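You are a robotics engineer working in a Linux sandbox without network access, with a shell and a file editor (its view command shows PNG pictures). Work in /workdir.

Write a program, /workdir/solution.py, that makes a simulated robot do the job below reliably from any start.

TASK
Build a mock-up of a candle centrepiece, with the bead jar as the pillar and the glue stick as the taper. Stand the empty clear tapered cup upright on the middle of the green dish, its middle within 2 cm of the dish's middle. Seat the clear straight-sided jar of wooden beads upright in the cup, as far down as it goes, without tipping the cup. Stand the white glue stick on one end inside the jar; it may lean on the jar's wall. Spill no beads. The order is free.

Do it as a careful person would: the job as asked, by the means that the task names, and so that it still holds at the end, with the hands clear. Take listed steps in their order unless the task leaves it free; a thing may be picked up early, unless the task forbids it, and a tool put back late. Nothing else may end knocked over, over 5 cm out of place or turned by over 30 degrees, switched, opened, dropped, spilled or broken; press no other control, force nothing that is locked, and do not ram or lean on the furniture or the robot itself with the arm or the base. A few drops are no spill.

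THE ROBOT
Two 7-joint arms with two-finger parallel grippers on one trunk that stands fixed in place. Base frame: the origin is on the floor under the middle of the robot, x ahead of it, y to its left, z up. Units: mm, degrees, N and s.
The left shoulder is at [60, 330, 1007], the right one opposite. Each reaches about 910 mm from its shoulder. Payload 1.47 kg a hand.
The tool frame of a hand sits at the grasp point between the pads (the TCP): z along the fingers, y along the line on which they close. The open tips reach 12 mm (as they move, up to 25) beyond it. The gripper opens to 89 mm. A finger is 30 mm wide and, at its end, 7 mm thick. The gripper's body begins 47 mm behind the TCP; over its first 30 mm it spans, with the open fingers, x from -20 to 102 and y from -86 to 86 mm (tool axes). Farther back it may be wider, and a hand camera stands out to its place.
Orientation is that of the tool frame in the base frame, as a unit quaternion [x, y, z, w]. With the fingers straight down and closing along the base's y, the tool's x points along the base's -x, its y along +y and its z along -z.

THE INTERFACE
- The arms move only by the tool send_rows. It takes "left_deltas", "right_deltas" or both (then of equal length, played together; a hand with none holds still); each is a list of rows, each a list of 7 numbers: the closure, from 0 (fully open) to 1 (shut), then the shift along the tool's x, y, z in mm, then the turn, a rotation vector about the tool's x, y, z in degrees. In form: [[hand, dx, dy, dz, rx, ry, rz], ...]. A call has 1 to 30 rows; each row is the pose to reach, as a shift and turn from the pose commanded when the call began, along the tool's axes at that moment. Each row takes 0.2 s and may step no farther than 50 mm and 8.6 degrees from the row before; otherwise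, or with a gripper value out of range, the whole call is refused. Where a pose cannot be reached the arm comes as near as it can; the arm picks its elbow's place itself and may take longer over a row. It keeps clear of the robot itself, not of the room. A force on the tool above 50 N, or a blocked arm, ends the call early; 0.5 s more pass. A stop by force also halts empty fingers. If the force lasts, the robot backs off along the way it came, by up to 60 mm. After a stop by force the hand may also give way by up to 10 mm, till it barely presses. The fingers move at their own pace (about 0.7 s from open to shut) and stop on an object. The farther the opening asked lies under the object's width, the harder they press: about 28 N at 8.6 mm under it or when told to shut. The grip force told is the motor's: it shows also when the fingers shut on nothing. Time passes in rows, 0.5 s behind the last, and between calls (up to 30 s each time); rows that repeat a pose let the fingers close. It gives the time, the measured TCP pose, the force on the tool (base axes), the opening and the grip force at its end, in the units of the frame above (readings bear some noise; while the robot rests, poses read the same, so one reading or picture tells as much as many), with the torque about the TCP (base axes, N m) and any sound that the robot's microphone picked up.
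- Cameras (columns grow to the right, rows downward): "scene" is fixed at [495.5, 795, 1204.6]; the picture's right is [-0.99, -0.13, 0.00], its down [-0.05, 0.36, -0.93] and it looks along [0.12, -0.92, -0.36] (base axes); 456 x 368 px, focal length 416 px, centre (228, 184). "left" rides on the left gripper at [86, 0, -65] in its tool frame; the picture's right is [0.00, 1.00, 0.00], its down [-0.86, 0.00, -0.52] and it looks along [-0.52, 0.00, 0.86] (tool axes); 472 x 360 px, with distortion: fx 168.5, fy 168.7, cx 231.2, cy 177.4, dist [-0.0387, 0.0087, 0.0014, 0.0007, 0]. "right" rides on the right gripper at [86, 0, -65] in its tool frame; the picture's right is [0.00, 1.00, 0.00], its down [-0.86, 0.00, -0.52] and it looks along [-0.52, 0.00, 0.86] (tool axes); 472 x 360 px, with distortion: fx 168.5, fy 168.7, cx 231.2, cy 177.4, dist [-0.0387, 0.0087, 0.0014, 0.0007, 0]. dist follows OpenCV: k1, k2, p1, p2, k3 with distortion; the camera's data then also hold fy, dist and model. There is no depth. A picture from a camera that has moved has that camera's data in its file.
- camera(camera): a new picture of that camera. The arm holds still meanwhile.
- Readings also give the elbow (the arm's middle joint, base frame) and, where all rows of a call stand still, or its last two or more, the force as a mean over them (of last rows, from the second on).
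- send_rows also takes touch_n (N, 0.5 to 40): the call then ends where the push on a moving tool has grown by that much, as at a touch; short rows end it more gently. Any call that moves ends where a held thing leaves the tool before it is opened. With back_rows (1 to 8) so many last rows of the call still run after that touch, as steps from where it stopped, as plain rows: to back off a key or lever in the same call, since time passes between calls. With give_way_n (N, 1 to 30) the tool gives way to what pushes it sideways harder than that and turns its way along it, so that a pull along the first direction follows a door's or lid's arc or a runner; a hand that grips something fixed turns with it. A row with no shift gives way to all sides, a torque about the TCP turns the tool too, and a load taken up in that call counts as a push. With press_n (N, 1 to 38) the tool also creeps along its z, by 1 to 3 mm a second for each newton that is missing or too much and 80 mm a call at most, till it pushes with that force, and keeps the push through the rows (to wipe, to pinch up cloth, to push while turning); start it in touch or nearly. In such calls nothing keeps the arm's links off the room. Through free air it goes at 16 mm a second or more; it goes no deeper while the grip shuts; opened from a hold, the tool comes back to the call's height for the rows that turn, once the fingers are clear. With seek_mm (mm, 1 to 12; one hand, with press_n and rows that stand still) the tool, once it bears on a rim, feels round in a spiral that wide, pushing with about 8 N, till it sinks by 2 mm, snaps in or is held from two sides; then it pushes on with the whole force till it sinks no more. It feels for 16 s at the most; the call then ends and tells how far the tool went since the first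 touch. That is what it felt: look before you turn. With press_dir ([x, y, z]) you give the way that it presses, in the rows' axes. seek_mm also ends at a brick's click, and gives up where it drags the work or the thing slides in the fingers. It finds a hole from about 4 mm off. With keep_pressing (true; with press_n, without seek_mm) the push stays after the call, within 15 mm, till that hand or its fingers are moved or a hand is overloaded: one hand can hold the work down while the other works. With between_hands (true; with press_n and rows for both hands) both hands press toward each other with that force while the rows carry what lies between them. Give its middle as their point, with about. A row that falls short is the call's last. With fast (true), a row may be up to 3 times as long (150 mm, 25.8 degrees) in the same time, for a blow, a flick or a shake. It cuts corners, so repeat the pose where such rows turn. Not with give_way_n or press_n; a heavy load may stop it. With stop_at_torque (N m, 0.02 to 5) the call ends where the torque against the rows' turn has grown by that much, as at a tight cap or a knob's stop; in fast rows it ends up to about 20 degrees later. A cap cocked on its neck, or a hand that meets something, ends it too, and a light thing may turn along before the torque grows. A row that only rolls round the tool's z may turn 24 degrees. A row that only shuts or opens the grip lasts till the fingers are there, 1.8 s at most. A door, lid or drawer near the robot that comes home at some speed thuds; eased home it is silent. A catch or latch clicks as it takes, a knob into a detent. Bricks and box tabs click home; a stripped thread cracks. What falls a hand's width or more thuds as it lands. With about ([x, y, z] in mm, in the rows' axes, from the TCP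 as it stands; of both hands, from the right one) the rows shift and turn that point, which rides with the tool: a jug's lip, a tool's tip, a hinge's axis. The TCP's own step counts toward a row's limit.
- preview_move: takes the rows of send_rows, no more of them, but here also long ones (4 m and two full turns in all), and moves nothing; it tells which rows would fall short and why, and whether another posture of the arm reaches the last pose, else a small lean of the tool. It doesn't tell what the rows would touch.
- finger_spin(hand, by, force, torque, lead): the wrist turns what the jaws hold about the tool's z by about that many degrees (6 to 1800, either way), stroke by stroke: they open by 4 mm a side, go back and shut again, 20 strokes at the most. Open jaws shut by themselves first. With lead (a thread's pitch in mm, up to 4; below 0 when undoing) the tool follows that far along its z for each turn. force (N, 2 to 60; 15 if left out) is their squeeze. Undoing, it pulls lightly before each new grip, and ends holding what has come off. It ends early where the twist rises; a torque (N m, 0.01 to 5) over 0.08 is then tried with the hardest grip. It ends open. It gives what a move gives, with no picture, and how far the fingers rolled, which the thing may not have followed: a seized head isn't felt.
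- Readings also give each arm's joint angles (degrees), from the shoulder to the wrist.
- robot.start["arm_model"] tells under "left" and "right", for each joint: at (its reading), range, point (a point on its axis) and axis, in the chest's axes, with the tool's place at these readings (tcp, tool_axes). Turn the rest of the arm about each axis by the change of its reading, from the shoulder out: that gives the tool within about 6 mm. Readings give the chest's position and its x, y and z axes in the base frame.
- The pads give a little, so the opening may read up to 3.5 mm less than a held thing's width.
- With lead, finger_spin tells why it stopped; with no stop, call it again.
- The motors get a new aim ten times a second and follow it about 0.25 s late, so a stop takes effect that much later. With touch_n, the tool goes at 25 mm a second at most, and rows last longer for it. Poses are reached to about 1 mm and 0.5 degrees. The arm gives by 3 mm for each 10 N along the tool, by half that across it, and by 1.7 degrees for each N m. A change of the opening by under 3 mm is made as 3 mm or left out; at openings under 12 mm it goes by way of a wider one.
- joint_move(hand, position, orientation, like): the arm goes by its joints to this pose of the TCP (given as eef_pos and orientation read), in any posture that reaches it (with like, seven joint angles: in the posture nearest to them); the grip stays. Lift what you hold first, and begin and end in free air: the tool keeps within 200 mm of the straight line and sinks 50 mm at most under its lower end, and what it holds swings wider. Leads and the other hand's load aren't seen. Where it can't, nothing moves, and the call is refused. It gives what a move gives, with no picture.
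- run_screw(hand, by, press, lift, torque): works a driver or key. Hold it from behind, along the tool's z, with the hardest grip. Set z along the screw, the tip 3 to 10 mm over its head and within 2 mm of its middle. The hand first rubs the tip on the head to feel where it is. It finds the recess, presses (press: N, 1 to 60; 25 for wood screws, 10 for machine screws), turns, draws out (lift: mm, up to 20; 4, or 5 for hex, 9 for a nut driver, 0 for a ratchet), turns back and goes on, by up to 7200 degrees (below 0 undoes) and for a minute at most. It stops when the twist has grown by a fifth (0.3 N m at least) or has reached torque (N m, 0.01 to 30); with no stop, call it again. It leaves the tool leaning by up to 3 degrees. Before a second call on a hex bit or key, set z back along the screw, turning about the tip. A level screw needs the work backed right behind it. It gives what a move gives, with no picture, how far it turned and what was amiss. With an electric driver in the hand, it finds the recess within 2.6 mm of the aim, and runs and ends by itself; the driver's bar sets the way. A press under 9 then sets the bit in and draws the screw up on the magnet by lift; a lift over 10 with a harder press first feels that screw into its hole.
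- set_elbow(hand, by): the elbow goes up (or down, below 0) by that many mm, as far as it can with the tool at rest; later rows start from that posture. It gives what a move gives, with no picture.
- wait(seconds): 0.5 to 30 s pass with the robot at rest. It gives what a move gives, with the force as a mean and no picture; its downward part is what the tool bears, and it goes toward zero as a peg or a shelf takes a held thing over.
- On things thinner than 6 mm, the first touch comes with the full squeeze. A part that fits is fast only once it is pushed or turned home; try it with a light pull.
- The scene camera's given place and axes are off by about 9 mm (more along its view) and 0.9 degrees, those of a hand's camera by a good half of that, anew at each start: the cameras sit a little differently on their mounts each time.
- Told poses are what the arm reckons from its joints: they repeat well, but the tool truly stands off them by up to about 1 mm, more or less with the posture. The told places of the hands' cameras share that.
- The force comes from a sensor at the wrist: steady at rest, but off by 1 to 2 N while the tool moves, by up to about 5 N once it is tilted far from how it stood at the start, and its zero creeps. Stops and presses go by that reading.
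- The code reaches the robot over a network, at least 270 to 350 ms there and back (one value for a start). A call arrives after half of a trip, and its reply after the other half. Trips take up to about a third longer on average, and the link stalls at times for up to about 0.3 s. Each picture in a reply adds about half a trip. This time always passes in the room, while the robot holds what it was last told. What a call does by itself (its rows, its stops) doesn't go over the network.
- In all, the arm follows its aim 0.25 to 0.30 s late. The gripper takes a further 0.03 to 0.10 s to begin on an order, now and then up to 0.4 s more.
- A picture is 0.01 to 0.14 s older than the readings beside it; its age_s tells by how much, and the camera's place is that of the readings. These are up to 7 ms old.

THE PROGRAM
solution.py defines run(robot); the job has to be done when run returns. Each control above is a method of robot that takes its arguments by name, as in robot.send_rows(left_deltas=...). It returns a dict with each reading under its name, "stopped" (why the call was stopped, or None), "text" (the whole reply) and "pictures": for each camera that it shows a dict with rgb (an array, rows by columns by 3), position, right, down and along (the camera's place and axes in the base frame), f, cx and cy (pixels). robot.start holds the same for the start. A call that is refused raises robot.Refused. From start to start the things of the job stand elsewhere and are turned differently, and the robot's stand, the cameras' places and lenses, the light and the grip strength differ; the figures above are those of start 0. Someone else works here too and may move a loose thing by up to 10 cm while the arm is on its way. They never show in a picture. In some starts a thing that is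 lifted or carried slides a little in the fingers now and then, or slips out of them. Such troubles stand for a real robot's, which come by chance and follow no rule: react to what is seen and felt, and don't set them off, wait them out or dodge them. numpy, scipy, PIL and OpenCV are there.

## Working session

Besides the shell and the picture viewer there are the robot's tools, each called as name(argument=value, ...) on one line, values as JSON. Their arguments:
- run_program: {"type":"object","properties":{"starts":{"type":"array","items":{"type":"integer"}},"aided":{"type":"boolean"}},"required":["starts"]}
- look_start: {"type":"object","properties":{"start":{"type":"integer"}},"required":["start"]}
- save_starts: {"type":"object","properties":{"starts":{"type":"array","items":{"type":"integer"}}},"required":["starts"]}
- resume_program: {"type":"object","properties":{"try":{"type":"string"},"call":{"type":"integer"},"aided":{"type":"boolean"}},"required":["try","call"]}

Start 0 reads:
t: 0.0
left_eef_pos: [379.4, 98.8, 1115.9]
left_orientation: [0.0, 1.0, 0.0, 0.0]
left_contact_force: [0.0, 0.0, 0.0]
left_moment: [0.0, 0.0, 0.0]
left_opening: 88.8
left_grasp_force: 0.1
left_joint angles: [38.8, -15.6, -2.4, 108.6, -0.7, 87.0, -143.5]
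left_elbow: [40.0, 349.0, 1303.1]
right_eef_pos: [431.4, -245.2, 1150.2]
right_orientation: [0.0, 1.0, 0.0, 0.0]
right_contact_force: [0.0, 0.0, 0.0]
right_moment: [0.0, 0.0, 0.0]
right_opening: 88.8
right_grasp_force: 0.0
right_joint angles: [87.3, -33.5, -50.0, 102.3, -25.4, 99.7, -142.2]
right_elbow: [94.0, -465.1, 1269.8]
chest position: [0.1, -0.0, 1007.0]
chest axes: [[1.0, -0.0002, 0.0], [0.0002, 1.0, 0.0], [0.0, 0.0, 1.0]]
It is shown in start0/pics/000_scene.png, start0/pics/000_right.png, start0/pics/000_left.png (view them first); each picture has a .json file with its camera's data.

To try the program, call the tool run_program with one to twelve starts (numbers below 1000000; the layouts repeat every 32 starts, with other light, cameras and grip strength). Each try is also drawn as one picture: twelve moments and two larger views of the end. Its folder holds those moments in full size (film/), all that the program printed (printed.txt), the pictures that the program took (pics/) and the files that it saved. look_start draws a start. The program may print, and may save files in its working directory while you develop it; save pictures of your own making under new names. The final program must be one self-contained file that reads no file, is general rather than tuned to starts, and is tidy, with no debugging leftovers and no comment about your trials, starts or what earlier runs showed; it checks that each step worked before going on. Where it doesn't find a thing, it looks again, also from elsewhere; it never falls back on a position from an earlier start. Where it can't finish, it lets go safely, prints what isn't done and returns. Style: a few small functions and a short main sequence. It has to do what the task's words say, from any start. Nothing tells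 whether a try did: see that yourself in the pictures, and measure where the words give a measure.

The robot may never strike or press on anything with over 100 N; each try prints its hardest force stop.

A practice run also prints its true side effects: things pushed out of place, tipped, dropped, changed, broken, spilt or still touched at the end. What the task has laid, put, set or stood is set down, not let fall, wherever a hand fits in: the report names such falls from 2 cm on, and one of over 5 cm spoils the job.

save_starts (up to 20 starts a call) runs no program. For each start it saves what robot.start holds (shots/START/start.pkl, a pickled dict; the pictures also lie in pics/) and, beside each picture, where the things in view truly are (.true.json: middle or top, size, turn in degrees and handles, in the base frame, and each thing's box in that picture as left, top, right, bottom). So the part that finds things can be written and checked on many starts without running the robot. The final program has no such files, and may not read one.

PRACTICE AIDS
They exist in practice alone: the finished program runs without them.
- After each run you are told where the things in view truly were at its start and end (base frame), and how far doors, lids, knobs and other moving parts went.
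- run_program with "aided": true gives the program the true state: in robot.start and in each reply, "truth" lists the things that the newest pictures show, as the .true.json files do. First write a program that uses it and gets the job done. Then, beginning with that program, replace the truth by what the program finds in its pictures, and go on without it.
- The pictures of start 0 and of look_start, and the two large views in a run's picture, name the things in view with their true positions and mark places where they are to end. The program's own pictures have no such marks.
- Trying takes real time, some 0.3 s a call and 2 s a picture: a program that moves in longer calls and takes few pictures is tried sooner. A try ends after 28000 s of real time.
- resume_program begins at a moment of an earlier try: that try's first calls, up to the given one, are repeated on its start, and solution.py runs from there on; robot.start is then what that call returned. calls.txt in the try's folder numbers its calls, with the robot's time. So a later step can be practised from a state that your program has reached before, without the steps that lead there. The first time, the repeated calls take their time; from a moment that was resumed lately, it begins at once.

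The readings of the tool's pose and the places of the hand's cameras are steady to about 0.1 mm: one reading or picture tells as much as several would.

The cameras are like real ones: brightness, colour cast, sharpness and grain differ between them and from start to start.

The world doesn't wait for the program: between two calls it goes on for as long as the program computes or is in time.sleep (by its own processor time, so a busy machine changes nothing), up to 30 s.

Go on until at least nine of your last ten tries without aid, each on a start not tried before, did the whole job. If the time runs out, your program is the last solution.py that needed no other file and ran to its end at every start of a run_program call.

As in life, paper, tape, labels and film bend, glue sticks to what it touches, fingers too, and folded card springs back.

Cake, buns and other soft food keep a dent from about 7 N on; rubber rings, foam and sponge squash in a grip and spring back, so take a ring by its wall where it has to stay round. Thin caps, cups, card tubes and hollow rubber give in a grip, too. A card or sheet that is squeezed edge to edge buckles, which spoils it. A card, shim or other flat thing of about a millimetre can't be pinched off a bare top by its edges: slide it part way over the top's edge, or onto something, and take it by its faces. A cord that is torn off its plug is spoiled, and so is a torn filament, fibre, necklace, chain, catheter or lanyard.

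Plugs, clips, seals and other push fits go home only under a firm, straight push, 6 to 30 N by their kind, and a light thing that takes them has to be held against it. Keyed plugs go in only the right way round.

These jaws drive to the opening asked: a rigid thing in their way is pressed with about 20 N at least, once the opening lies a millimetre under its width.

```bash
cd /workdir; ls -laR . | head -50; cat start0/pics/*.json; nproc; python3 -V; pip list 2>/dev/null
```

```text
.:
total 16
drwxr-xr-x  4 agent agent 4096 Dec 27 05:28 .
drwxr-xr-x 22 root  root  4096 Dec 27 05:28 ..
drwxr-xr-x  2 agent agent 4096 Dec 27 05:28 pics
drwxr-xr-x  3 agent agent 4096 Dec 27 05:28 start0

./pics:
total 8
drwxr-xr-x 2 agent agent 4096 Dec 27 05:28 .
drwxr-xr-x 4 agent agent 4096 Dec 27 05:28 ..

./start0:
total 12
drwxr-xr-x 3 agent agent 4096 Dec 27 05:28 .
drwxr-xr-x 4 agent agent 4096 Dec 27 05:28 ..
drwxr-xr-x 2 agent agent 4096 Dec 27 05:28 pics

./start0/pics:
total 768
drwxr-xr-x 2 agent agent   4096 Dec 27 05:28 .
drwxr-xr-x 3 agent agent   4096 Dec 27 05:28 ..
-rw-r--r-- 1 agent agent    271 Jan  1  1970 000_left.json
-rw-r--r-- 1 agent agent 264398 Jan  1  1970 000_left.png
-rw-r--r-- 1 agent agent    272 Jan  1  1970 000_right.json
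-rw-r--r-- 1 agent agent 233680 Jan  1  1970 000_right.png
-rw-r--r-- 1 agent agent    196 Jan  1  1970 000_scene.json
-rw-r--r-- 1 agent agent 258084 Jan  1  1970 000_scene.png
{"position": [291.5, 99.0, 1181.2], "right": [-0.0003, 1.0, -0.0001], "down": [0.8556, 0.0003, 0.5176], "along": [0.5176, 0.0001, -0.8556], "f": 168.5, "cx": 231.2, "cy": 177.4, "fy": 168.7, "dist": [-0.0387, 0.0087, 0.0014, 0.0007, 0], "model": "radial", "age_s": 0.024}{"position": [344.9, -245.3, 1215.0], "right": [-0.0013, 1.0, 0.0005], "down": [0.8555, 0.0009, 0.5177], "along": [0.5177, 0.0011, -0.8555], "f": 168.5, "cx": 231.2, "cy": 177.4, "fy": 168.7, "dist": [-0.0387, 0.0087, 0.0014, 0.0007, 0], "model": "radial", "age_s": 0.034}{"position": [495.5, 795.0, 1204.6], "right": [-0.9915, -0.1302, 0.0], "down": [-0.0469, 0.3572, -0.9329], "along": [0.1215, -0.9249, -0.3603], "f": 416.0, "cx": 228.0, "cy": 184.0, "age_s": 0.05}2
Python 3.13.15
```

View /workdir/start0/pics/000_scene.png

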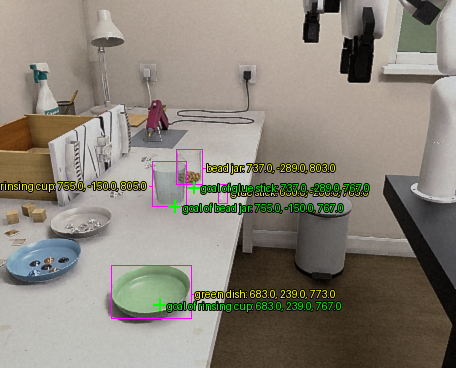

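View /workdir/start0/pics/000_right.png

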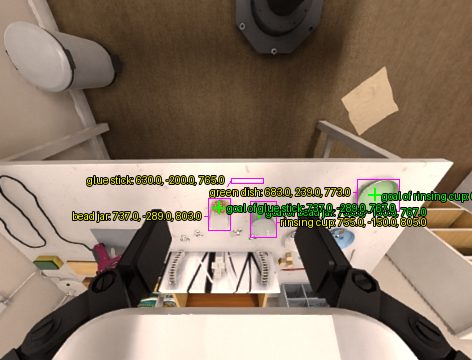

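View /workdir/start0/pics/000_left.png

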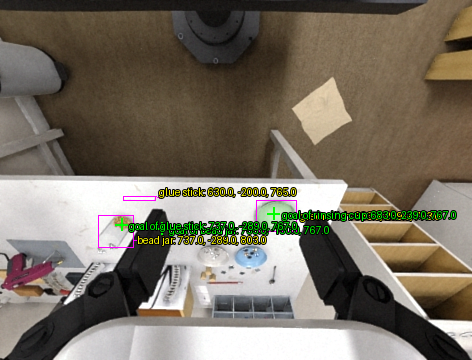

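save_starts(starts=[0,1,2,3,4,5,6,7,8,9,10,11,12,13,14,15])

```text
shots/0: start.pkl, pics/000_scene.true.json, pics/000_right.true.json, pics/000_left.true.json
shots/1: start.pkl, pics/000_scene.true.json, pics/000_right.true.json, pics/000_left.true.json
shots/2: start.pkl, pics/000_scene.true.json, pics/000_right.true.json, pics/000_left.true.json
shots/3: start.pkl, pics/000_scene.true.json, pics/000_right.true.json, pics/000_left.true.json
shots/4: start.pkl, pics/000_scene.true.json, pics/000_right.true.json, pics/000_left.true.json
shots/5: start.pkl, pics/000_scene.true.json, pics/000_right.true.json, pics/000_left.true.json
shots/6: start.pkl, pics/000_scene.true.json, pics/000_right.true.json, pics/000_left.true.json
shots/7: start.pkl, pics/000_scene.true.json, pics/000_right.true.json, pics/000_left.true.json
shots/8: start.pkl, pics/000_scene.true.json, pics/000_right.true.json, pics/000_left.true.json
shots/9: start.pkl, pics/000_scene.true.json, pics/000_right.true.json, pics/000_left.true.json
shots/10: start.pkl, pics/000_scene.true.json, pics/000_right.true.json, pics/000_left.true.json
shots/11: start.pkl, pics/000_scene.true.json, pics/000_right.true.json, pics/000_left.true.json
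shots/12: start.pkl, pics/000_scene.true.json, pics/000_right.true.json, pics/000_left.true.json
shots/13: start.pkl, pics/000_scene.true.json, pics/000_right.true.json, pics/000_left.true.json
shots/14: start.pkl, pics/000_scene.true.json, pics/000_right.true.json, pics/000_left.true.json
shots/15: start.pkl, pics/000_scene.true.json, pics/000_right.true.json, pics/000_left.true.json
```

```bash
cd /workdir; ls shots/0 shots/0/pics; cat shots/0/pics/*.true.json; echo; python3 -c "
import pickle
d=pickle.load(open('shots/0/start.pkl','rb'))
for k,v in d.items():
    if k=='pictures':
        for c,p in v.items(): print(c,{a:(b if a!='rgb' else b.shape) for a,b in p.items()})
    else: print(k,repr(v))
"; python3 -c "
import numpy, scipy, cv2, PIL
print(numpy.__version__, scipy.__version__, cv2.__version__, PIL.__version__)
try:
    import matplotlib; print('mpl')
except Exception as e: print(e)
for m in ['torch','sklearn','skimage','mujoco','numba']:
    try:
        __import__(m); print(m)
    except Exception as e: print(e)
"; free -g; which gcc g++ cc
```

```text
shots/0:
pics
start.pkl

shots/0/pics:
000_left.json
000_left.png
000_left.true.json
000_right.json
000_right.png
000_right.true.json
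000_scene.json
000_scene.png
000_scene.true.json
{"time_s": 0.0, "things": [{"name": "rinsing cup", "centre": [755.0, -150.0, 805.0], "size": [84.0, 82.0, 90.0], "yaw": 82.0, "tilt": 0, "foot_top_z": [760.0, 850.0]}, {"name": "green dish", "centre": [683.0, 239.0, 773.0], "size": [128.0, 125.0, 25.0], "yaw": -112.0, "tilt": 0, "foot_top_z": [760.0, 785.0], "box": [256, 200, 296, 231]}, {"name": "bead jar", "centre": [737.0, -289.0, 803.0], "size": [68.0, 68.0, 85.0], "yaw": 48.0, "tilt": 0, "foot_top_z": [760.0, 845.0], "box": [98, 215, 133, 247]}, {"name": "glue stick", "centre": [630.0, -200.0, 765.0], "size": [11.0, 11.0, 100.0], "yaw": 0.0, "tilt": 90, "foot_top_z": [759.0, 772.0], "box": [123, 196, 155, 200]}]}{"time_s": 0.0, "things": [{"name": "rinsing cup", "centre": [755.0, -150.0, 805.0], "size": [84.0, 82.0, 90.0], "yaw": 82.0, "tilt": 0, "foot_top_z": [760.0, 850.0], "box": [250, 201, 276, 237]}, {"name": "green dish", "centre": [683.0, 239.0, 773.0], "size": [128.0, 125.0, 25.0], "yaw": -112.0, "tilt": 0, "foot_top_z": [760.0, 785.0], "box": [357, 179, 399, 211]}, {"name": "bead jar", "centre": [737.0, -289.0, 803.0], "size": [68.0, 68.0, 85.0], "yaw": 48.0, "tilt": 0, "foot_top_z": [760.0, 845.0], "box": [208, 198, 230, 230]}, {"name": "glue stick", "centre": [630.0, -200.0, 765.0], "size": [11.0, 11.0, 100.0], "yaw": 0.0, "tilt": 90, "foot_top_z": [759.0, 772.0], "box": [231, 178, 263, 183]}]}{"time_s": 0.0, "things": [{"name": "rinsing cup", "centre": [755.0, -150.0, 805.0], "size": [84.0, 82.0, 90.0], "yaw": 82.0, "tilt": 0, "foot_top_z": [760.0, 850.0], "box": [152, 161, 186, 206]}, {"name": "green dish", "centre": [683.0, 239.0, 773.0], "size": [128.0, 125.0, 25.0], "yaw": -112.0, "tilt": 0, "foot_top_z": [760.0, 785.0], "box": [111, 265, 191, 318]}, {"name":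 "bead jar", "centre": [737.0, -289.0, 803.0], "size": [68.0, 68.0, 85.0], "yaw": 48.0, "tilt": 0, "foot_top_z": [760.0, 845.0], "box": [176, 149, 202, 184]}, {"name": "glue stick", "centre": [630.0, -200.0, 765.0], "size": [11.0, 11.0, 100.0], "yaw": 0.0, "tilt": 90, "foot_top_z": [759.0, 772.0], "box": [218, 184, 227, 203]}]}
stopped None
text 't: 0.0\nleft_eef_pos: [379.4, 98.8, 1115.9]\nleft_orientation: [0.0, 1.0, 0.0, 0.0]\nleft_contact_force: [0.0, 0.0, 0.0]\nleft_moment: [0.0, 0.0, 0.0]\nleft_opening: 88.8\nleft_grasp_force: 0.1\nleft_joint angles: [38.8, -15.6, -2.4, 108.6, -0.7, 87.0, -143.5]\nleft_elbow: [40.0, 349.0, 1303.1]\nright_eef_pos: [431.4, -245.2, 1150.2]\nright_orientation: [0.0, 1.0, 0.0, 0.0]\nright_contact_force: [0.0, 0.0, 0.0]\nright_moment: [0.0, 0.0, 0.0]\nright_opening: 88.8\nright_grasp_force: 0.0\nright_joint angles: [87.3, -33.5, -50.0, 102.3, -25.4, 99.7, -142.2]\nright_elbow: [94.0, -465.1, 1269.8]\nchest position: [0.1, -0.0, 1007.0]\nchest axes: [[1.0, -0.0002, 0.0], [0.0002, 1.0, 0.0], [0.0, 0.0, 1.0]]'
t 0.0
left_eef_pos [379.4, 98.8, 1115.9]
left_orientation [0.0, 1.0, 0.0, 0.0]
left_contact_force [0.0, 0.0, 0.0]
left_moment [0.0, 0.0, 0.0]
left_opening 88.8
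left_grasp_force 0.1
left_joint angles [38.8, -15.6, -2.4, 108.6, -0.7, 87.0, -143.5]
left_elbow [40.0, 349.0, 1303.1]
right_eef_pos [431.4, -245.2, 1150.2]
right_orientation [0.0, 1.0, 0.0, 0.0]
right_contact_force [0.0, 0.0, 0.0]
right_moment [0.0, 0.0, 0.0]
right_opening 88.8
right_grasp_force 0.0
right_joint angles [87.3, -33.5, -50.0, 102.3, -25.4, 99.7, -142.2]
right_elbow [94.0, -465.1, 1269.8]
chest position [0.1, -0.0, 1007.0]
chest axes [[1.0, -0.0002, 0.0], [0.0002, 1.0, 0.0], [0.0, 0.0, 1.0]]
scene {'position': array([ 495.5,  795. , 1204.6]), 'right': array([-0.9915, -0.1302,  0.    ]), 'down': array([-0.0469,  0.3572, -0.9329]), 'along': array([ 0.1215, -0.9249, -0.3603]), 'f': 416.0, 'cx': 228.0, 'cy': 184.0, 'age_s': 0.05, 'rgb': (368, 456, 3)}
right {'position': array([ 344.9, -245.3, 1215. ]), 'right': array([-1.3e-03,  1.0e+00,  5.0e-04]), 'down': array([0.8555, 0.0009, 0.5177]), 'along': array([ 0.5177,  0.0011, -0.8555]), 'f': 168.5, 'cx': 231.2, 'cy': 177.4, 'fy': 168.7, 'dist': array([-0.0387,  0.0087,  0.0014,  0.0007,  0.    ]), 'model': 'radial', 'age_s': 0.034, 'rgb': (360, 472, 3)}
left {'position': array([ 291.5,   99. , 1181.2]), 'right': array([-3.e-04,  1.e+00, -1.e-04]), 'down': array([8.556e-01, 3.000e-04, 5.176e-01]), 'along': array([ 5.176e-01,  1.000e-04, -8.556e-01]), 'f': 168.5, 'cx': 231.2, 'cy': 177.4, 'fy': 168.7, 'dist': array([-0.0387,  0.0087,  0.0014,  0.0007,  0.    ]), 'model': 'radial', 'age_s': 0.024, 'rgb': (360, 472, 3)}
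arm_model {'left': {'at': [38.81, -15.58, -2.41, 108.56, -0.65, 86.99, -143.5], 'range': [[-175.0, 175.0], [-116.0, 118.0], [-175.0, 175.0], [-3.0, 181.0], [-175.0, 175.0], [-95.0, 178.0], [-175.0, 175.0]], 'point': [[60.0, 330.0, 0.0], [60.0, 330.0, 0.0], [-1.3, 379.3, 282.2], [39.4, 349.4, 296.3], [318.1, 144.1, 355.8], [318.1, 144.1, 355.8], [379.2, 98.9, 258.8]], 'axis': [[0.0, 0.0, -1.0], [0.6268, 0.7792, 0.0], [0.2093, -0.1683, -0.9633], [0.5946, 0.8039, -0.0113], [-0.8025, 0.5943, 0.0523], [0.5952, 0.8036, 0.0001], [-0.0002, 0.0001, 1.0]], 'slides': [False, False, False, False, False, False, False], 'tcp': [379.2, 98.9, 109.0], 'tool_axes': [[-1.0, 0.0004, -0.0002], [0.0004, 1.0, -0.0001], [0.0002, -0.0001, -1.0]]}, 'right': {'at': [87.26, -33.52, -50.0, 102.28, -25.42, 99.74, -142.19], 'range': [[-175.0, 175.0], [-116.0, 118.0], [-175.0, 175.0], [-3.0, 181.0], [-175.0, 175.0], [-95.0, 178.0], [-175.0, 175.0]], 'point': [[60.0, -330.0, 0.0], [60.0, -330.0, 0.0], [52.3, -491.6, 244.3], [93.8, -465.5, 262.9], [371.4, -292.0, 390.0], [371.4, -292.0, 390.0], [431.4, -245.3, 293.0]], 'axis': [[0.0, 0.0, 1.0], [-0.9989, 0.0479, 0.0], [-0.0264, -0.5517, 0.8336], [-0.6115, 0.6686, 0.4231], [0.7783, 0.6046, 0.1696], [-0.6134, 0.7897, 0.0], [0.0004, 0.0003, -1.0]], 'slides': [False, False, False, False, False, False, False], 'tcp': [431.5, -245.3, 143.2], 'tool_axes': [[-1.0, -0.0005, -0.0004], [-0.0005, 1.0, 0.0003], [0.0004, 0.0003, -1.0]]}}
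2.3.5 1.16.1 4.12.0 12.3.0
No module named 'matplotlib'
No module named 'torch'
No module named 'sklearn'
No module named 'skimage'
mujoco
No module named 'numba'
               total        used        free      shared  buff/cache   available
Mem:               3           0           3           0           0           3
Swap:              0           0           0which: no gcc in (/usr/local/sbin:/usr/local/bin:/usr/sbin:/usr/bin:/sbin:/bin)
which: no g++ in (/usr/local/sbin:/usr/local/bin:/usr/sbin:/usr/bin:/sbin:/bin)
which: no cc in (/usr/local/sbin:/usr/local/bin:/usr/sbin:/usr/bin:/sbin:/bin)
```

save_starts(starts=[16,17,18,19,20,21,22,23,24,25,26,27,28,29,30,31])

```text
shots/16: start.pkl, pics/000_scene.true.json, pics/000_right.true.json, pics/000_left.true.json
shots/17: start.pkl, pics/000_scene.true.json, pics/000_right.true.json, pics/000_left.true.json
shots/18: start.pkl, pics/000_scene.true.json, pics/000_right.true.json, pics/000_left.true.json
shots/19: start.pkl, pics/000_scene.true.json, pics/000_right.true.json, pics/000_left.true.json
shots/20: start.pkl, pics/000_scene.true.json, pics/000_right.true.json, pics/000_left.true.json
shots/21: start.pkl, pics/000_scene.true.json, pics/000_right.true.json, pics/000_left.true.json
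shots/22: start.pkl, pics/000_scene.true.json, pics/000_right.true.json, pics/000_left.true.json
shots/23: start.pkl, pics/000_scene.true.json, pics/000_right.true.json, pics/000_left.true.json
shots/24: start.pkl, pics/000_scene.true.json, pics/000_right.true.json, pics/000_left.true.json
shots/25: start.pkl, pics/000_scene.true.json, pics/000_right.true.json, pics/000_left.true.json
shots/26: start.pkl, pics/000_scene.true.json, pics/000_right.true.json, pics/000_left.true.json
shots/27: start.pkl, pics/000_scene.true.json, pics/000_right.true.json, pics/000_left.true.json
shots/28: start.pkl, pics/000_scene.true.json, pics/000_right.true.json, pics/000_left.true.json
shots/29: start.pkl, pics/000_scene.true.json, pics/000_right.true.json, pics/000_left.true.json
shots/30: start.pkl, pics/000_scene.true.json, pics/000_right.true.json, pics/000_left.true.json
shots/31: start.pkl, pics/000_scene.true.json, pics/000_right.true.json, pics/000_left.true.json
```

```bash
cd /workdir; mkdir -p dev; cat > dev/summ.py <<'E'
import json,glob,pickle,numpy as np
for s in range(32):
    T={}
    for f in glob.glob(f'shots/{s}/pics/*.true.json'):
        for t in json.load(open(f))['things']: T[t['name']]=t
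    d=pickle.load(open(f'shots/{s}/start.pkl','rb'))
    print(s,' | '.join(f"{k[:5]} {[int(x) for x in T[k]['centre']]} {[int(x) for x in T[k]['size']]} y{int(T[k]['yaw'])} t{T[k]['tilt']} z{int(T[k]['foot_top_z'][0])}" for k in sorted(T)))
    print('    ',d['left_eef_pos'],d['right_eef_pos'],d['chest position'],d['pictures']['scene']['position'],d['pictures']['scene']['along'],d['pictures']['scene']['f'],d['pictures']['left']['f'],d['left_orientation'])
E
python3 dev/summ.py
python3 - <<'E'
from PIL import Image
for k in range(2):
    W=Image.new('RGB',(456*4,368*4))
    for i in range(16):
        W.paste(Image.open(f'/workdir/shots/{k*16+i}/pics/000_scene.png'),(456*(i%4),368*(i//4)))
    W.save(f'/workdir/dev/scenes{k}.png')
E
```

```text
0 bead  [737, -289, 803] [68, 68, 85] y48 t0 z760 | glue  [630, -200, 765] [11, 11, 100] y0 t90 z759 | green [683, 239, 773] [128, 125, 25] y-112 t0 z760 | rinsi [755, -150, 805] [84, 82, 90] y82 t0 z760
     [379.4, 98.8, 1115.9] [431.4, -245.2, 1150.2] [0.1, -0.0, 1007.0] [ 495.5  795.  1204.6] [ 0.1215 -0.9249 -0.3603] 416.0 168.5 [0.0, 1.0, 0.0, 0.0]
1 bead  [870, -329, 803] [68, 68, 85] y-4 t0 z760 | glue  [680, -200, 765] [11, 11, 100] y0 t90 z759 | green [776, 236, 773] [128, 125, 25] y24 t0 z760 | rinsi [683, -75, 805] [84, 82, 90] y-84 t0 z760
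     [387.8, 55.3, 1080.9] [425.8, -263.9, 1144.4] [0.0, -0.0, 1007.1] [ 835.8 -816.  1318.9] [-0.2485  0.8332 -0.4941] 427.1 168.5 [0.0, 1.0, 0.0, 0.0]
2 bead  [721, -144, 803] [68, 68, 85] y126 t0 z760 | glue  [630, -200, 765] [11, 11, 100] y0 t90 z759 | green [686, 205, 773] [128, 125, 25] y-90 t0 z760 | rinsi [655, 2, 805] [84, 82, 90] y141 t0 z760
     [365.5, 140.2, 1103.6] [390.3, -248.3, 1084.7] [0.1, 0.1, 1007.0] [ 823.7 -650.7 1283.2] [-0.4044  0.7755 -0.4849] 408.7 168.5 [0.001, 1.0, 0.0, 0.0]
3 bead  [578, 19, 803] [68, 68, 85] y33 t0 z760 | glue  [580, -200, 765] [11, 11, 100] y0 t90 z759 | green [590, 267, 773] [128, 125, 25] y-76 t0 z760 | rinsi [725, -25, 805] [84, 82, 90] y-177 t0 z760
     [360.2, 153.8, 1114.4] [367.9, -134.3, 1137.1] [-0.1, -0.2, 1006.8] [ 881.9  754.4 1130.9] [-0.4591 -0.8524 -0.2504] 453.3 168.5 [0.0, 1.0, -0.001, 0.001]
4 bead  [800, -354, 803] [68, 68, 85] y-158 t0 z760 | glue  [630, -200, 765] [11, 11, 100] y0 t90 z759 | green [637, 241, 773] [128, 125, 25] y77 t0 z760 | rinsi [678, 81, 805] [84, 82, 90] y17 t0 z760
     [383.4, 565.7, 1121.1] [405.7, -222.6, 1067.9] [0.0, -0.1, 1006.9] [1222.1  806.5 1275.1] [-0.689  -0.6551 -0.3101] 355.9 168.5 [0.001, 1.0, 0.0, 0.0]
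5 bead  [632, -25, 803] [68, 68, 85] y-160 t0 z760 | glue  [630, -200, 765] [11, 11, 100] y0 t90 z759 | green [669, 187, 773] [128, 125, 25] y15 t0 z760 | rinsi [757, -25, 805] [84, 82, 90] y-75 t0 z760
     [373.3, 117.3, 1159.2] [346.4, -182.5, 1163.9] [-0.2, 0.0, 1007.2] [1058.9 -581.7 1191.4] [-0.6535  0.6783 -0.336 ] 445.0 168.5 [0.0, 1.0, 0.001, -0.001]
6 bead  [621, -69, 803] [68, 68, 85] y-133 t0 z760 | glue  [630, -200, 765] [11, 11, 100] y0 t90 z759 | green [729, 330, 773] [128, 125, 25] y-48 t0 z760 | rinsi [712, 45, 805] [84, 82, 90] y100 t0 z760
     [361.5, 151.4, 1145.3] [372.5, -121.3, 1130.0] [-0.2, 0.0, 1006.9] [1017.1 -571.7 1249.9] [-0.532   0.7317 -0.4261] 425.3 168.5 [0.0, 1.0, 0.0, 0.001]
7 bead  [798, -312, 803] [68, 68, 85] y-113 t0 z760 | glue  [680, -150, 765] [11, 11, 100] y0 t90 z759 | green [678, 191, 773] [128, 125, 25] y84 t0 z760 | rinsi [726, 37, 805] [84, 82, 90] y-81 t0 z760
     [382.9, 567.0, 1114.3] [402.5, -227.8, 1094.4] [-0.1, 0.1, 1007.0] [ 744.2 -807.2 1282.9] [-0.1836  0.8756 -0.4469] 421.1 168.5 [0.001, 1.0, -0.001, 0.0]
8 bead  [828, -176, 803] [68, 68, 85] y109 t0 z760 | glue  [680, -150, 765] [11, 11, 100] y0 t90 z759 | green [689, 259, 773] [128, 125, 25] y76 t0 z760 | rinsi [721, 43, 805] [84, 82, 90] y162 t0 z760
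     [415.2, 204.1, 1078.1] [367.4, -135.9, 1119.4] [-0.0, 0.1, 1006.9] [1176.5  641.1 1183.7] [-0.6389 -0.7129 -0.2891] 483.5 168.5 [0.0, 1.0, 0.0, 0.0]
9 bead  [754, -345, 803] [68, 68, 85] y108 t0 z760 | glue  [580, -200, 765] [11, 11, 100] y0 t90 z759 | green [696, 166, 773] [128, 125, 25] y-169 t0 z760 | rinsi [715, -22, 805] [84, 82, 90] y-91 t0 z760
     [397.4, 546.1, 1099.7] [383.2, -258.9, 1103.8] [0.1, 0.0, 1006.9] [1005.3  910.5 1228.1] [-0.543  -0.7922 -0.2785] 409.6 168.5 [0.0, 1.0, 0.0, 0.0]
10 bead  [817, -282, 803] [68, 68, 85] y-22 t0 z760 | glue  [680, -250, 765] [11, 11, 100] y0 t90 z759 | green [723, 161, 773] [128, 125, 25] y98 t0 z760 | rinsi [770, -71, 805] [84, 82, 90] y-10 t0 z760
     [372.4, 120.8, 1108.1] [392.7, -246.3, 1080.8] [0.0, 0.1, 1007.1] [ 706.3 -851.6 1156.1] [-0.114   0.9521 -0.2837] 449.6 168.5 [0.0, 1.0, 0.0, 0.0]
11 bead  [701, -82, 803] [68, 68, 85] y132 t0 z760 | glue  [580, -200, 765] [11, 11, 100] y0 t90 z759 | green [580, 394, 773] [128, 125, 25] y-167 t0 z760 | rinsi [565, -35, 805] [84, 82, 90] y-171 t0 z760
     [348.0, 179.2, 1151.6] [357.4, -160.0, 1090.5] [-0.1, -0.2, 1007.1] [ 692.3 -654.6 1317. ] [-0.2359  0.8197 -0.5219] 389.0 168.5 [0.0, 1.0, 0.0, -0.001]
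12 bead  [805, -127, 803] [68, 68, 85] y79 t0 z760 | glue  [630, -150, 765] [11, 11, 100] y0 t90 z759 | green [681, 287, 773] [128, 125, 25] y-108 t0 z760 | rinsi [723, 107, 805] [84, 82, 90] y2 t0 z760
     [346.9, 609.1, 1125.4] [431.7, -166.8, 1064.5] [0.1, -0.1, 1006.9] [1019.8 -565.  1296.9] [-0.5529  0.6984 -0.4545] 413.3 168.5 [-0.001, 1.0, -0.001, 0.0]
13 bead  [723, -185, 803] [68, 68, 85] y-174 t0 z760 | glue  [630, -200, 765] [11, 11, 100] y0 t90 z759 | green [739, 279, 773] [128, 125, 25] y-123 t0 z760 | rinsi [715, -17, 805] [84, 82, 90] y-174 t0 z760
     [366.6, 138.7, 1113.0] [329.2, -212.8, 1157.2] [0.1, 0.1, 1006.9] [ 723.7 -721.5 1274. ] [-0.2644  0.8495 -0.4565] 427.1 168.5 [0.0, 1.0, 0.001, 0.001]
14 bead  [767, -273, 803] [68, 68, 85] y24 t0 z760 | glue  [630, -200, 765] [11, 11, 100] y0 t90 z759 | green [691, 206, 773] [128, 125, 25] y63 t0 z760 | rinsi [621, 55, 805] [84, 82, 90] y-75 t0 z760
     [369.1, 129.3, 1171.1] [322.1, -221.5, 1164.9] [-0.0, -0.1, 1006.9] [1083.7 -605.7 1292.5] [-0.6253  0.6287 -0.4624] 392.8 168.5 [0.001, 1.0, 0.0, 0.0]
15 bead  [768, -351, 803] [68, 68, 85] y127 t0 z760 | glue  [630, -250, 765] [11, 11, 100] y0 t90 z759 | green [700, 208, 773] [128, 125, 25] y-137 t0 z760 | rinsi [684, 4, 805] [84, 82, 90] y44 t0 z760
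     [395.4, 548.8, 1148.4] [394.3, -241.4, 1078.9] [0.1, -0.1, 1006.9] [1121.6 -722.8 1228.3] [-0.5966  0.7111 -0.372 ] 439.7 168.5 [0.0, 1.0, 0.0, 0.0]
16 bead  [860, -337, 803] [68, 68, 85] y-46 t0 z760 | glue  [680, -200, 765] [11, 11, 100] y0 t90 z759 | green [724, 183, 773] [128, 125, 25] y167 t0 z760 | rinsi [691, -35, 805] [84, 82, 90] y-15 t0 z760
     [376.4, 107.6, 1075.8] [400.0, -232.9, 1068.9] [-0.0, -0.2, 1006.8] [1290.1  478.6 1195.5] [-0.718  -0.6285 -0.2992] 427.8 168.5 [0.0, 1.0, 0.0, 0.0]
17 bead  [717, -178, 803] [68, 68, 85] y72 t0 z760 | glue  [630, -200, 765] [11, 11, 100] y0 t90 z759 | green [697, 201, 773] [128, 125, 25] y-3 t0 z760 | rinsi [699, -16, 805] [84, 82, 90] y147 t0 z760
     [380.9, 91.2, 1159.6] [349.3, -177.1, 1099.5] [0.0, -0.1, 1007.1] [ 539.7 -700.  1285.8] [ 0.0009  0.8767 -0.481 ] 411.0 168.5 [0.0, 1.0, 0.0, 0.0]
18 bead  [811, -108, 803] [68, 68, 85] y-24 t0 z760 | glue  [680, -200, 765] [11, 11, 100] y0 t90 z759 | green [674, 314, 773] [128, 125, 25] y-173 t0 z760 | rinsi [771, 63, 805] [84, 82, 90] y-17 t0 z760
     [363.8, 145.6, 1126.6] [364.1, -143.8, 1158.6] [-0.1, 0.1, 1007.2] [1148.  -481.8 1260.8] [-0.6798  0.5909 -0.4345] 444.3 168.5 [0.0, 1.0, -0.001, 0.001]
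19 bead  [806, -197, 803] [68, 68, 85] y6 t0 z760 | glue  [680, -150, 765] [11, 11, 100] y0 t90 z759 | green [695, 268, 773] [128, 125, 25] y-51 t0 z760 | rinsi [661, -28, 805] [84, 82, 90] y46 t0 z760
     [374.8, 115.5, 1103.2] [339.9, -193.8, 1110.9] [-0.2, -0.2, 1006.9] [ 940.3 -677.  1196.1] [-0.4965  0.7959 -0.3465] 433.6 168.5 [-0.001, 1.0, 0.0, 0.0]
20 bead  [725, -80, 803] [68, 68, 85] y71 t0 z760 | glue  [580, -150, 765] [11, 11, 100] y0 t90 z759 | green [608, 356, 773] [128, 125, 25] y-20 t0 z760 | rinsi [632, 79, 805] [84, 82, 90] y-85 t0 z760
     [413.2, 208.2, 1062.7] [371.4, -124.4, 1105.3] [0.1, 0.1, 1006.9] [1242.5 -218.  1272. ] [-0.8288  0.3689 -0.4207] 482.8 168.5 [0.0, 1.0, 0.0, 0.0]
21 bead  [781, -370, 803] [68, 68, 85] y88 t0 z760 | glue  [630, -200, 765] [11, 11, 100] y0 t90 z759 | green [731, 197, 773] [128, 125, 25] y-54 t0 z760 | rinsi [704, 28, 805] [84, 82, 90] y176 t0 z760
     [377.6, 104.3, 1146.8] [399.5, -233.3, 1091.7] [0.1, -0.1, 1007.1] [1174.4 -628.8 1277.5] [-0.6509  0.6144 -0.4459] 418.4 168.5 [0.0, 1.0, 0.0, 0.0]
22 bead  [698, -196, 803] [68, 68, 85] y96 t0 z760 | glue  [630, -200, 765] [11, 11, 100] y0 t90 z759 | green [684, 233, 773] [128, 125, 25] y136 t0 z760 | rinsi [673, 27, 805] [84, 82, 90] y177 t0 z760
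     [374.6, 114.5, 1124.6] [358.8, -156.7, 1089.4] [0.0, -0.1, 1007.0] [ 373.7 -691.  1228.5] [ 0.3075  0.8688 -0.3882] 426.2 168.5 [0.0, 1.0, 0.0, 0.0]
23 bead  [694, -264, 803] [68, 68, 85] y-158 t0 z760 | glue  [630, -200, 765] [11, 11, 100] y0 t90 z759 | green [737, 161, 773] [128, 125, 25] y78 t0 z760 | rinsi [763, -64, 805] [84, 82, 90] y-21 t0 z760
     [381.6, 85.6, 1103.2] [378.9, -266.5, 1077.3] [0.1, -0.1, 1007.1] [1059.4  538.8 1210.8] [-0.6025 -0.7073 -0.3698] 425.8 168.5 [0.001, 1.0, 0.001, 0.0]
24 bead  [800, -319, 803] [68, 68, 85] y157 t0 z760 | glue  [680, -150, 765] [11, 11, 100] y0 t90 z759 | green [750, 70, 773] [128, 125, 25] y-106 t0 z760 | rinsi [837, -118, 805] [84, 82, 90] y116 t0 z760
     [317.6, 37.8, 1171.3] [340.5, -193.2, 1166.5] [0.1, 0.0, 1006.9] [ 822.4  629.7 1246.1] [-0.305  -0.8654 -0.3975] 434.4 168.5 [0.001, 1.0, -0.001, 0.0]
25 bead  [772, -330, 803] [68, 68, 85] y-19 t0 z760 | glue  [630, -200, 765] [11, 11, 100] y0 t90 z759 | green [706, 261, 773] [128, 125, 25] y14 t0 z760 | rinsi [679, -13, 805] [84, 82, 90] y79 t0 z760
     [369.9, 128.2, 1100.6] [336.0, -201.5, 1130.5] [0.1, -0.0, 1007.0] [1230.7  553.1 1135.5] [-0.7238 -0.6468 -0.2403] 432.5 168.5 [0.0, 1.0, 0.0, 0.0]
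26 bead  [601, 52, 803] [68, 68, 85] y166 t0 z760 | glue  [630, -150, 765] [11, 11, 100] y0 t90 z759 | green [689, 198, 773] [128, 125, 25] y-27 t0 z760 | rinsi [722, -56, 805] [84, 82, 90] y116 t0 z760
     [369.4, 130.4, 1125.4] [365.5, -141.3, 1137.4] [-0.1, -0.1, 1007.2] [ 841.4 -620.4 1223.5] [-0.4109  0.8166 -0.4053] 410.5 168.5 [0.0, 1.0, -0.001, 0.0]
27 bead  [623, -364, 803] [68, 68, 85] y-90 t0 z760 | glue  [580, -200, 765] [11, 11, 100] y0 t90 z759 | green [626, 317, 773] [128, 125, 25] y-80 t0 z760 | rinsi [626, 21, 805] [84, 82, 90] y55 t0 z760
     [390.9, 555.7, 1074.6] [390.6, -247.4, 1116.3] [0.1, 0.1, 1007.2] [ 606.4 -820.4 1260.6] [-0.1665  0.8868 -0.4311] 410.2 168.5 [-0.001, 1.0, 0.0, 0.0]
28 bead  [669, -374, 803] [68, 68, 85] y-178 t0 z760 | glue  [680, -250, 765] [11, 11, 100] y0 t90 z759 | green [702, 133, 773] [128, 125, 25] y47 t0 z760 | rinsi [770, -112, 805] [84, 82, 90] y46 t0 z760
     [411.1, 522.1, 1162.5] [327.1, -214.5, 1143.9] [0.0, 0.1, 1007.1] [ 958.2 -758.3 1328.2] [-0.476   0.7486 -0.4615] 395.6 168.5 [-0.001, 1.0, 0.0, 0.0]
29 bead  [685, -13, 803] [68, 68, 85] y-79 t0 z760 | glue  [680, -200, 765] [11, 11, 100] y0 t90 z759 | green [748, 317, 773] [128, 125, 25] y46 t0 z760 | rinsi [764, -159, 805] [84, 82, 90] y81 t0 z760
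     [375.4, 112.3, 1118.9] [360.8, -152.8, 1098.3] [0.0, 0.0, 1007.0] [1292.7 -284.9 1255.1] [-0.8077  0.4266 -0.4069] 484.3 168.5 [0.0, 1.0, 0.0, 0.0]
30 bead  [868, -117, 803] [68, 68, 85] y141 t0 z760 | glue  [680, -200, 765] [11, 11, 100] y0 t90 z759 | green [680, 265, 773] [128, 125, 25] y79 t0 z760 | rinsi [785, 21, 805] [84, 82, 90] y-177 t0 z760
     [370.4, 127.4, 1107.8] [344.6, -185.6, 1104.7] [-0.0, -0.1, 1007.1] [1160.6 -534.8 1232.3] [-0.6928  0.6033 -0.3951] 440.2 168.5 [0.0, 1.0, -0.001, 0.001]
31 bead  [751, -344, 803] [68, 68, 85] y-168 t0 z760 | glue  [630, -200, 765] [11, 11, 100] y0 t90 z759 | green [712, 330, 773] [128, 125, 25] y3 t0 z760 | rinsi [742, 198, 805] [84, 82, 90] y66 t0 z760
     [450.8, 667.4, 1041.2] [341.2, -192.7, 1142.8] [0.1, 0.0, 1007.1] [1027.1  961.5 1377.2] [-0.5267 -0.7367 -0.424 ] 411.2 168.5 [0.0, 1.0, 0.0, 0.0]
```

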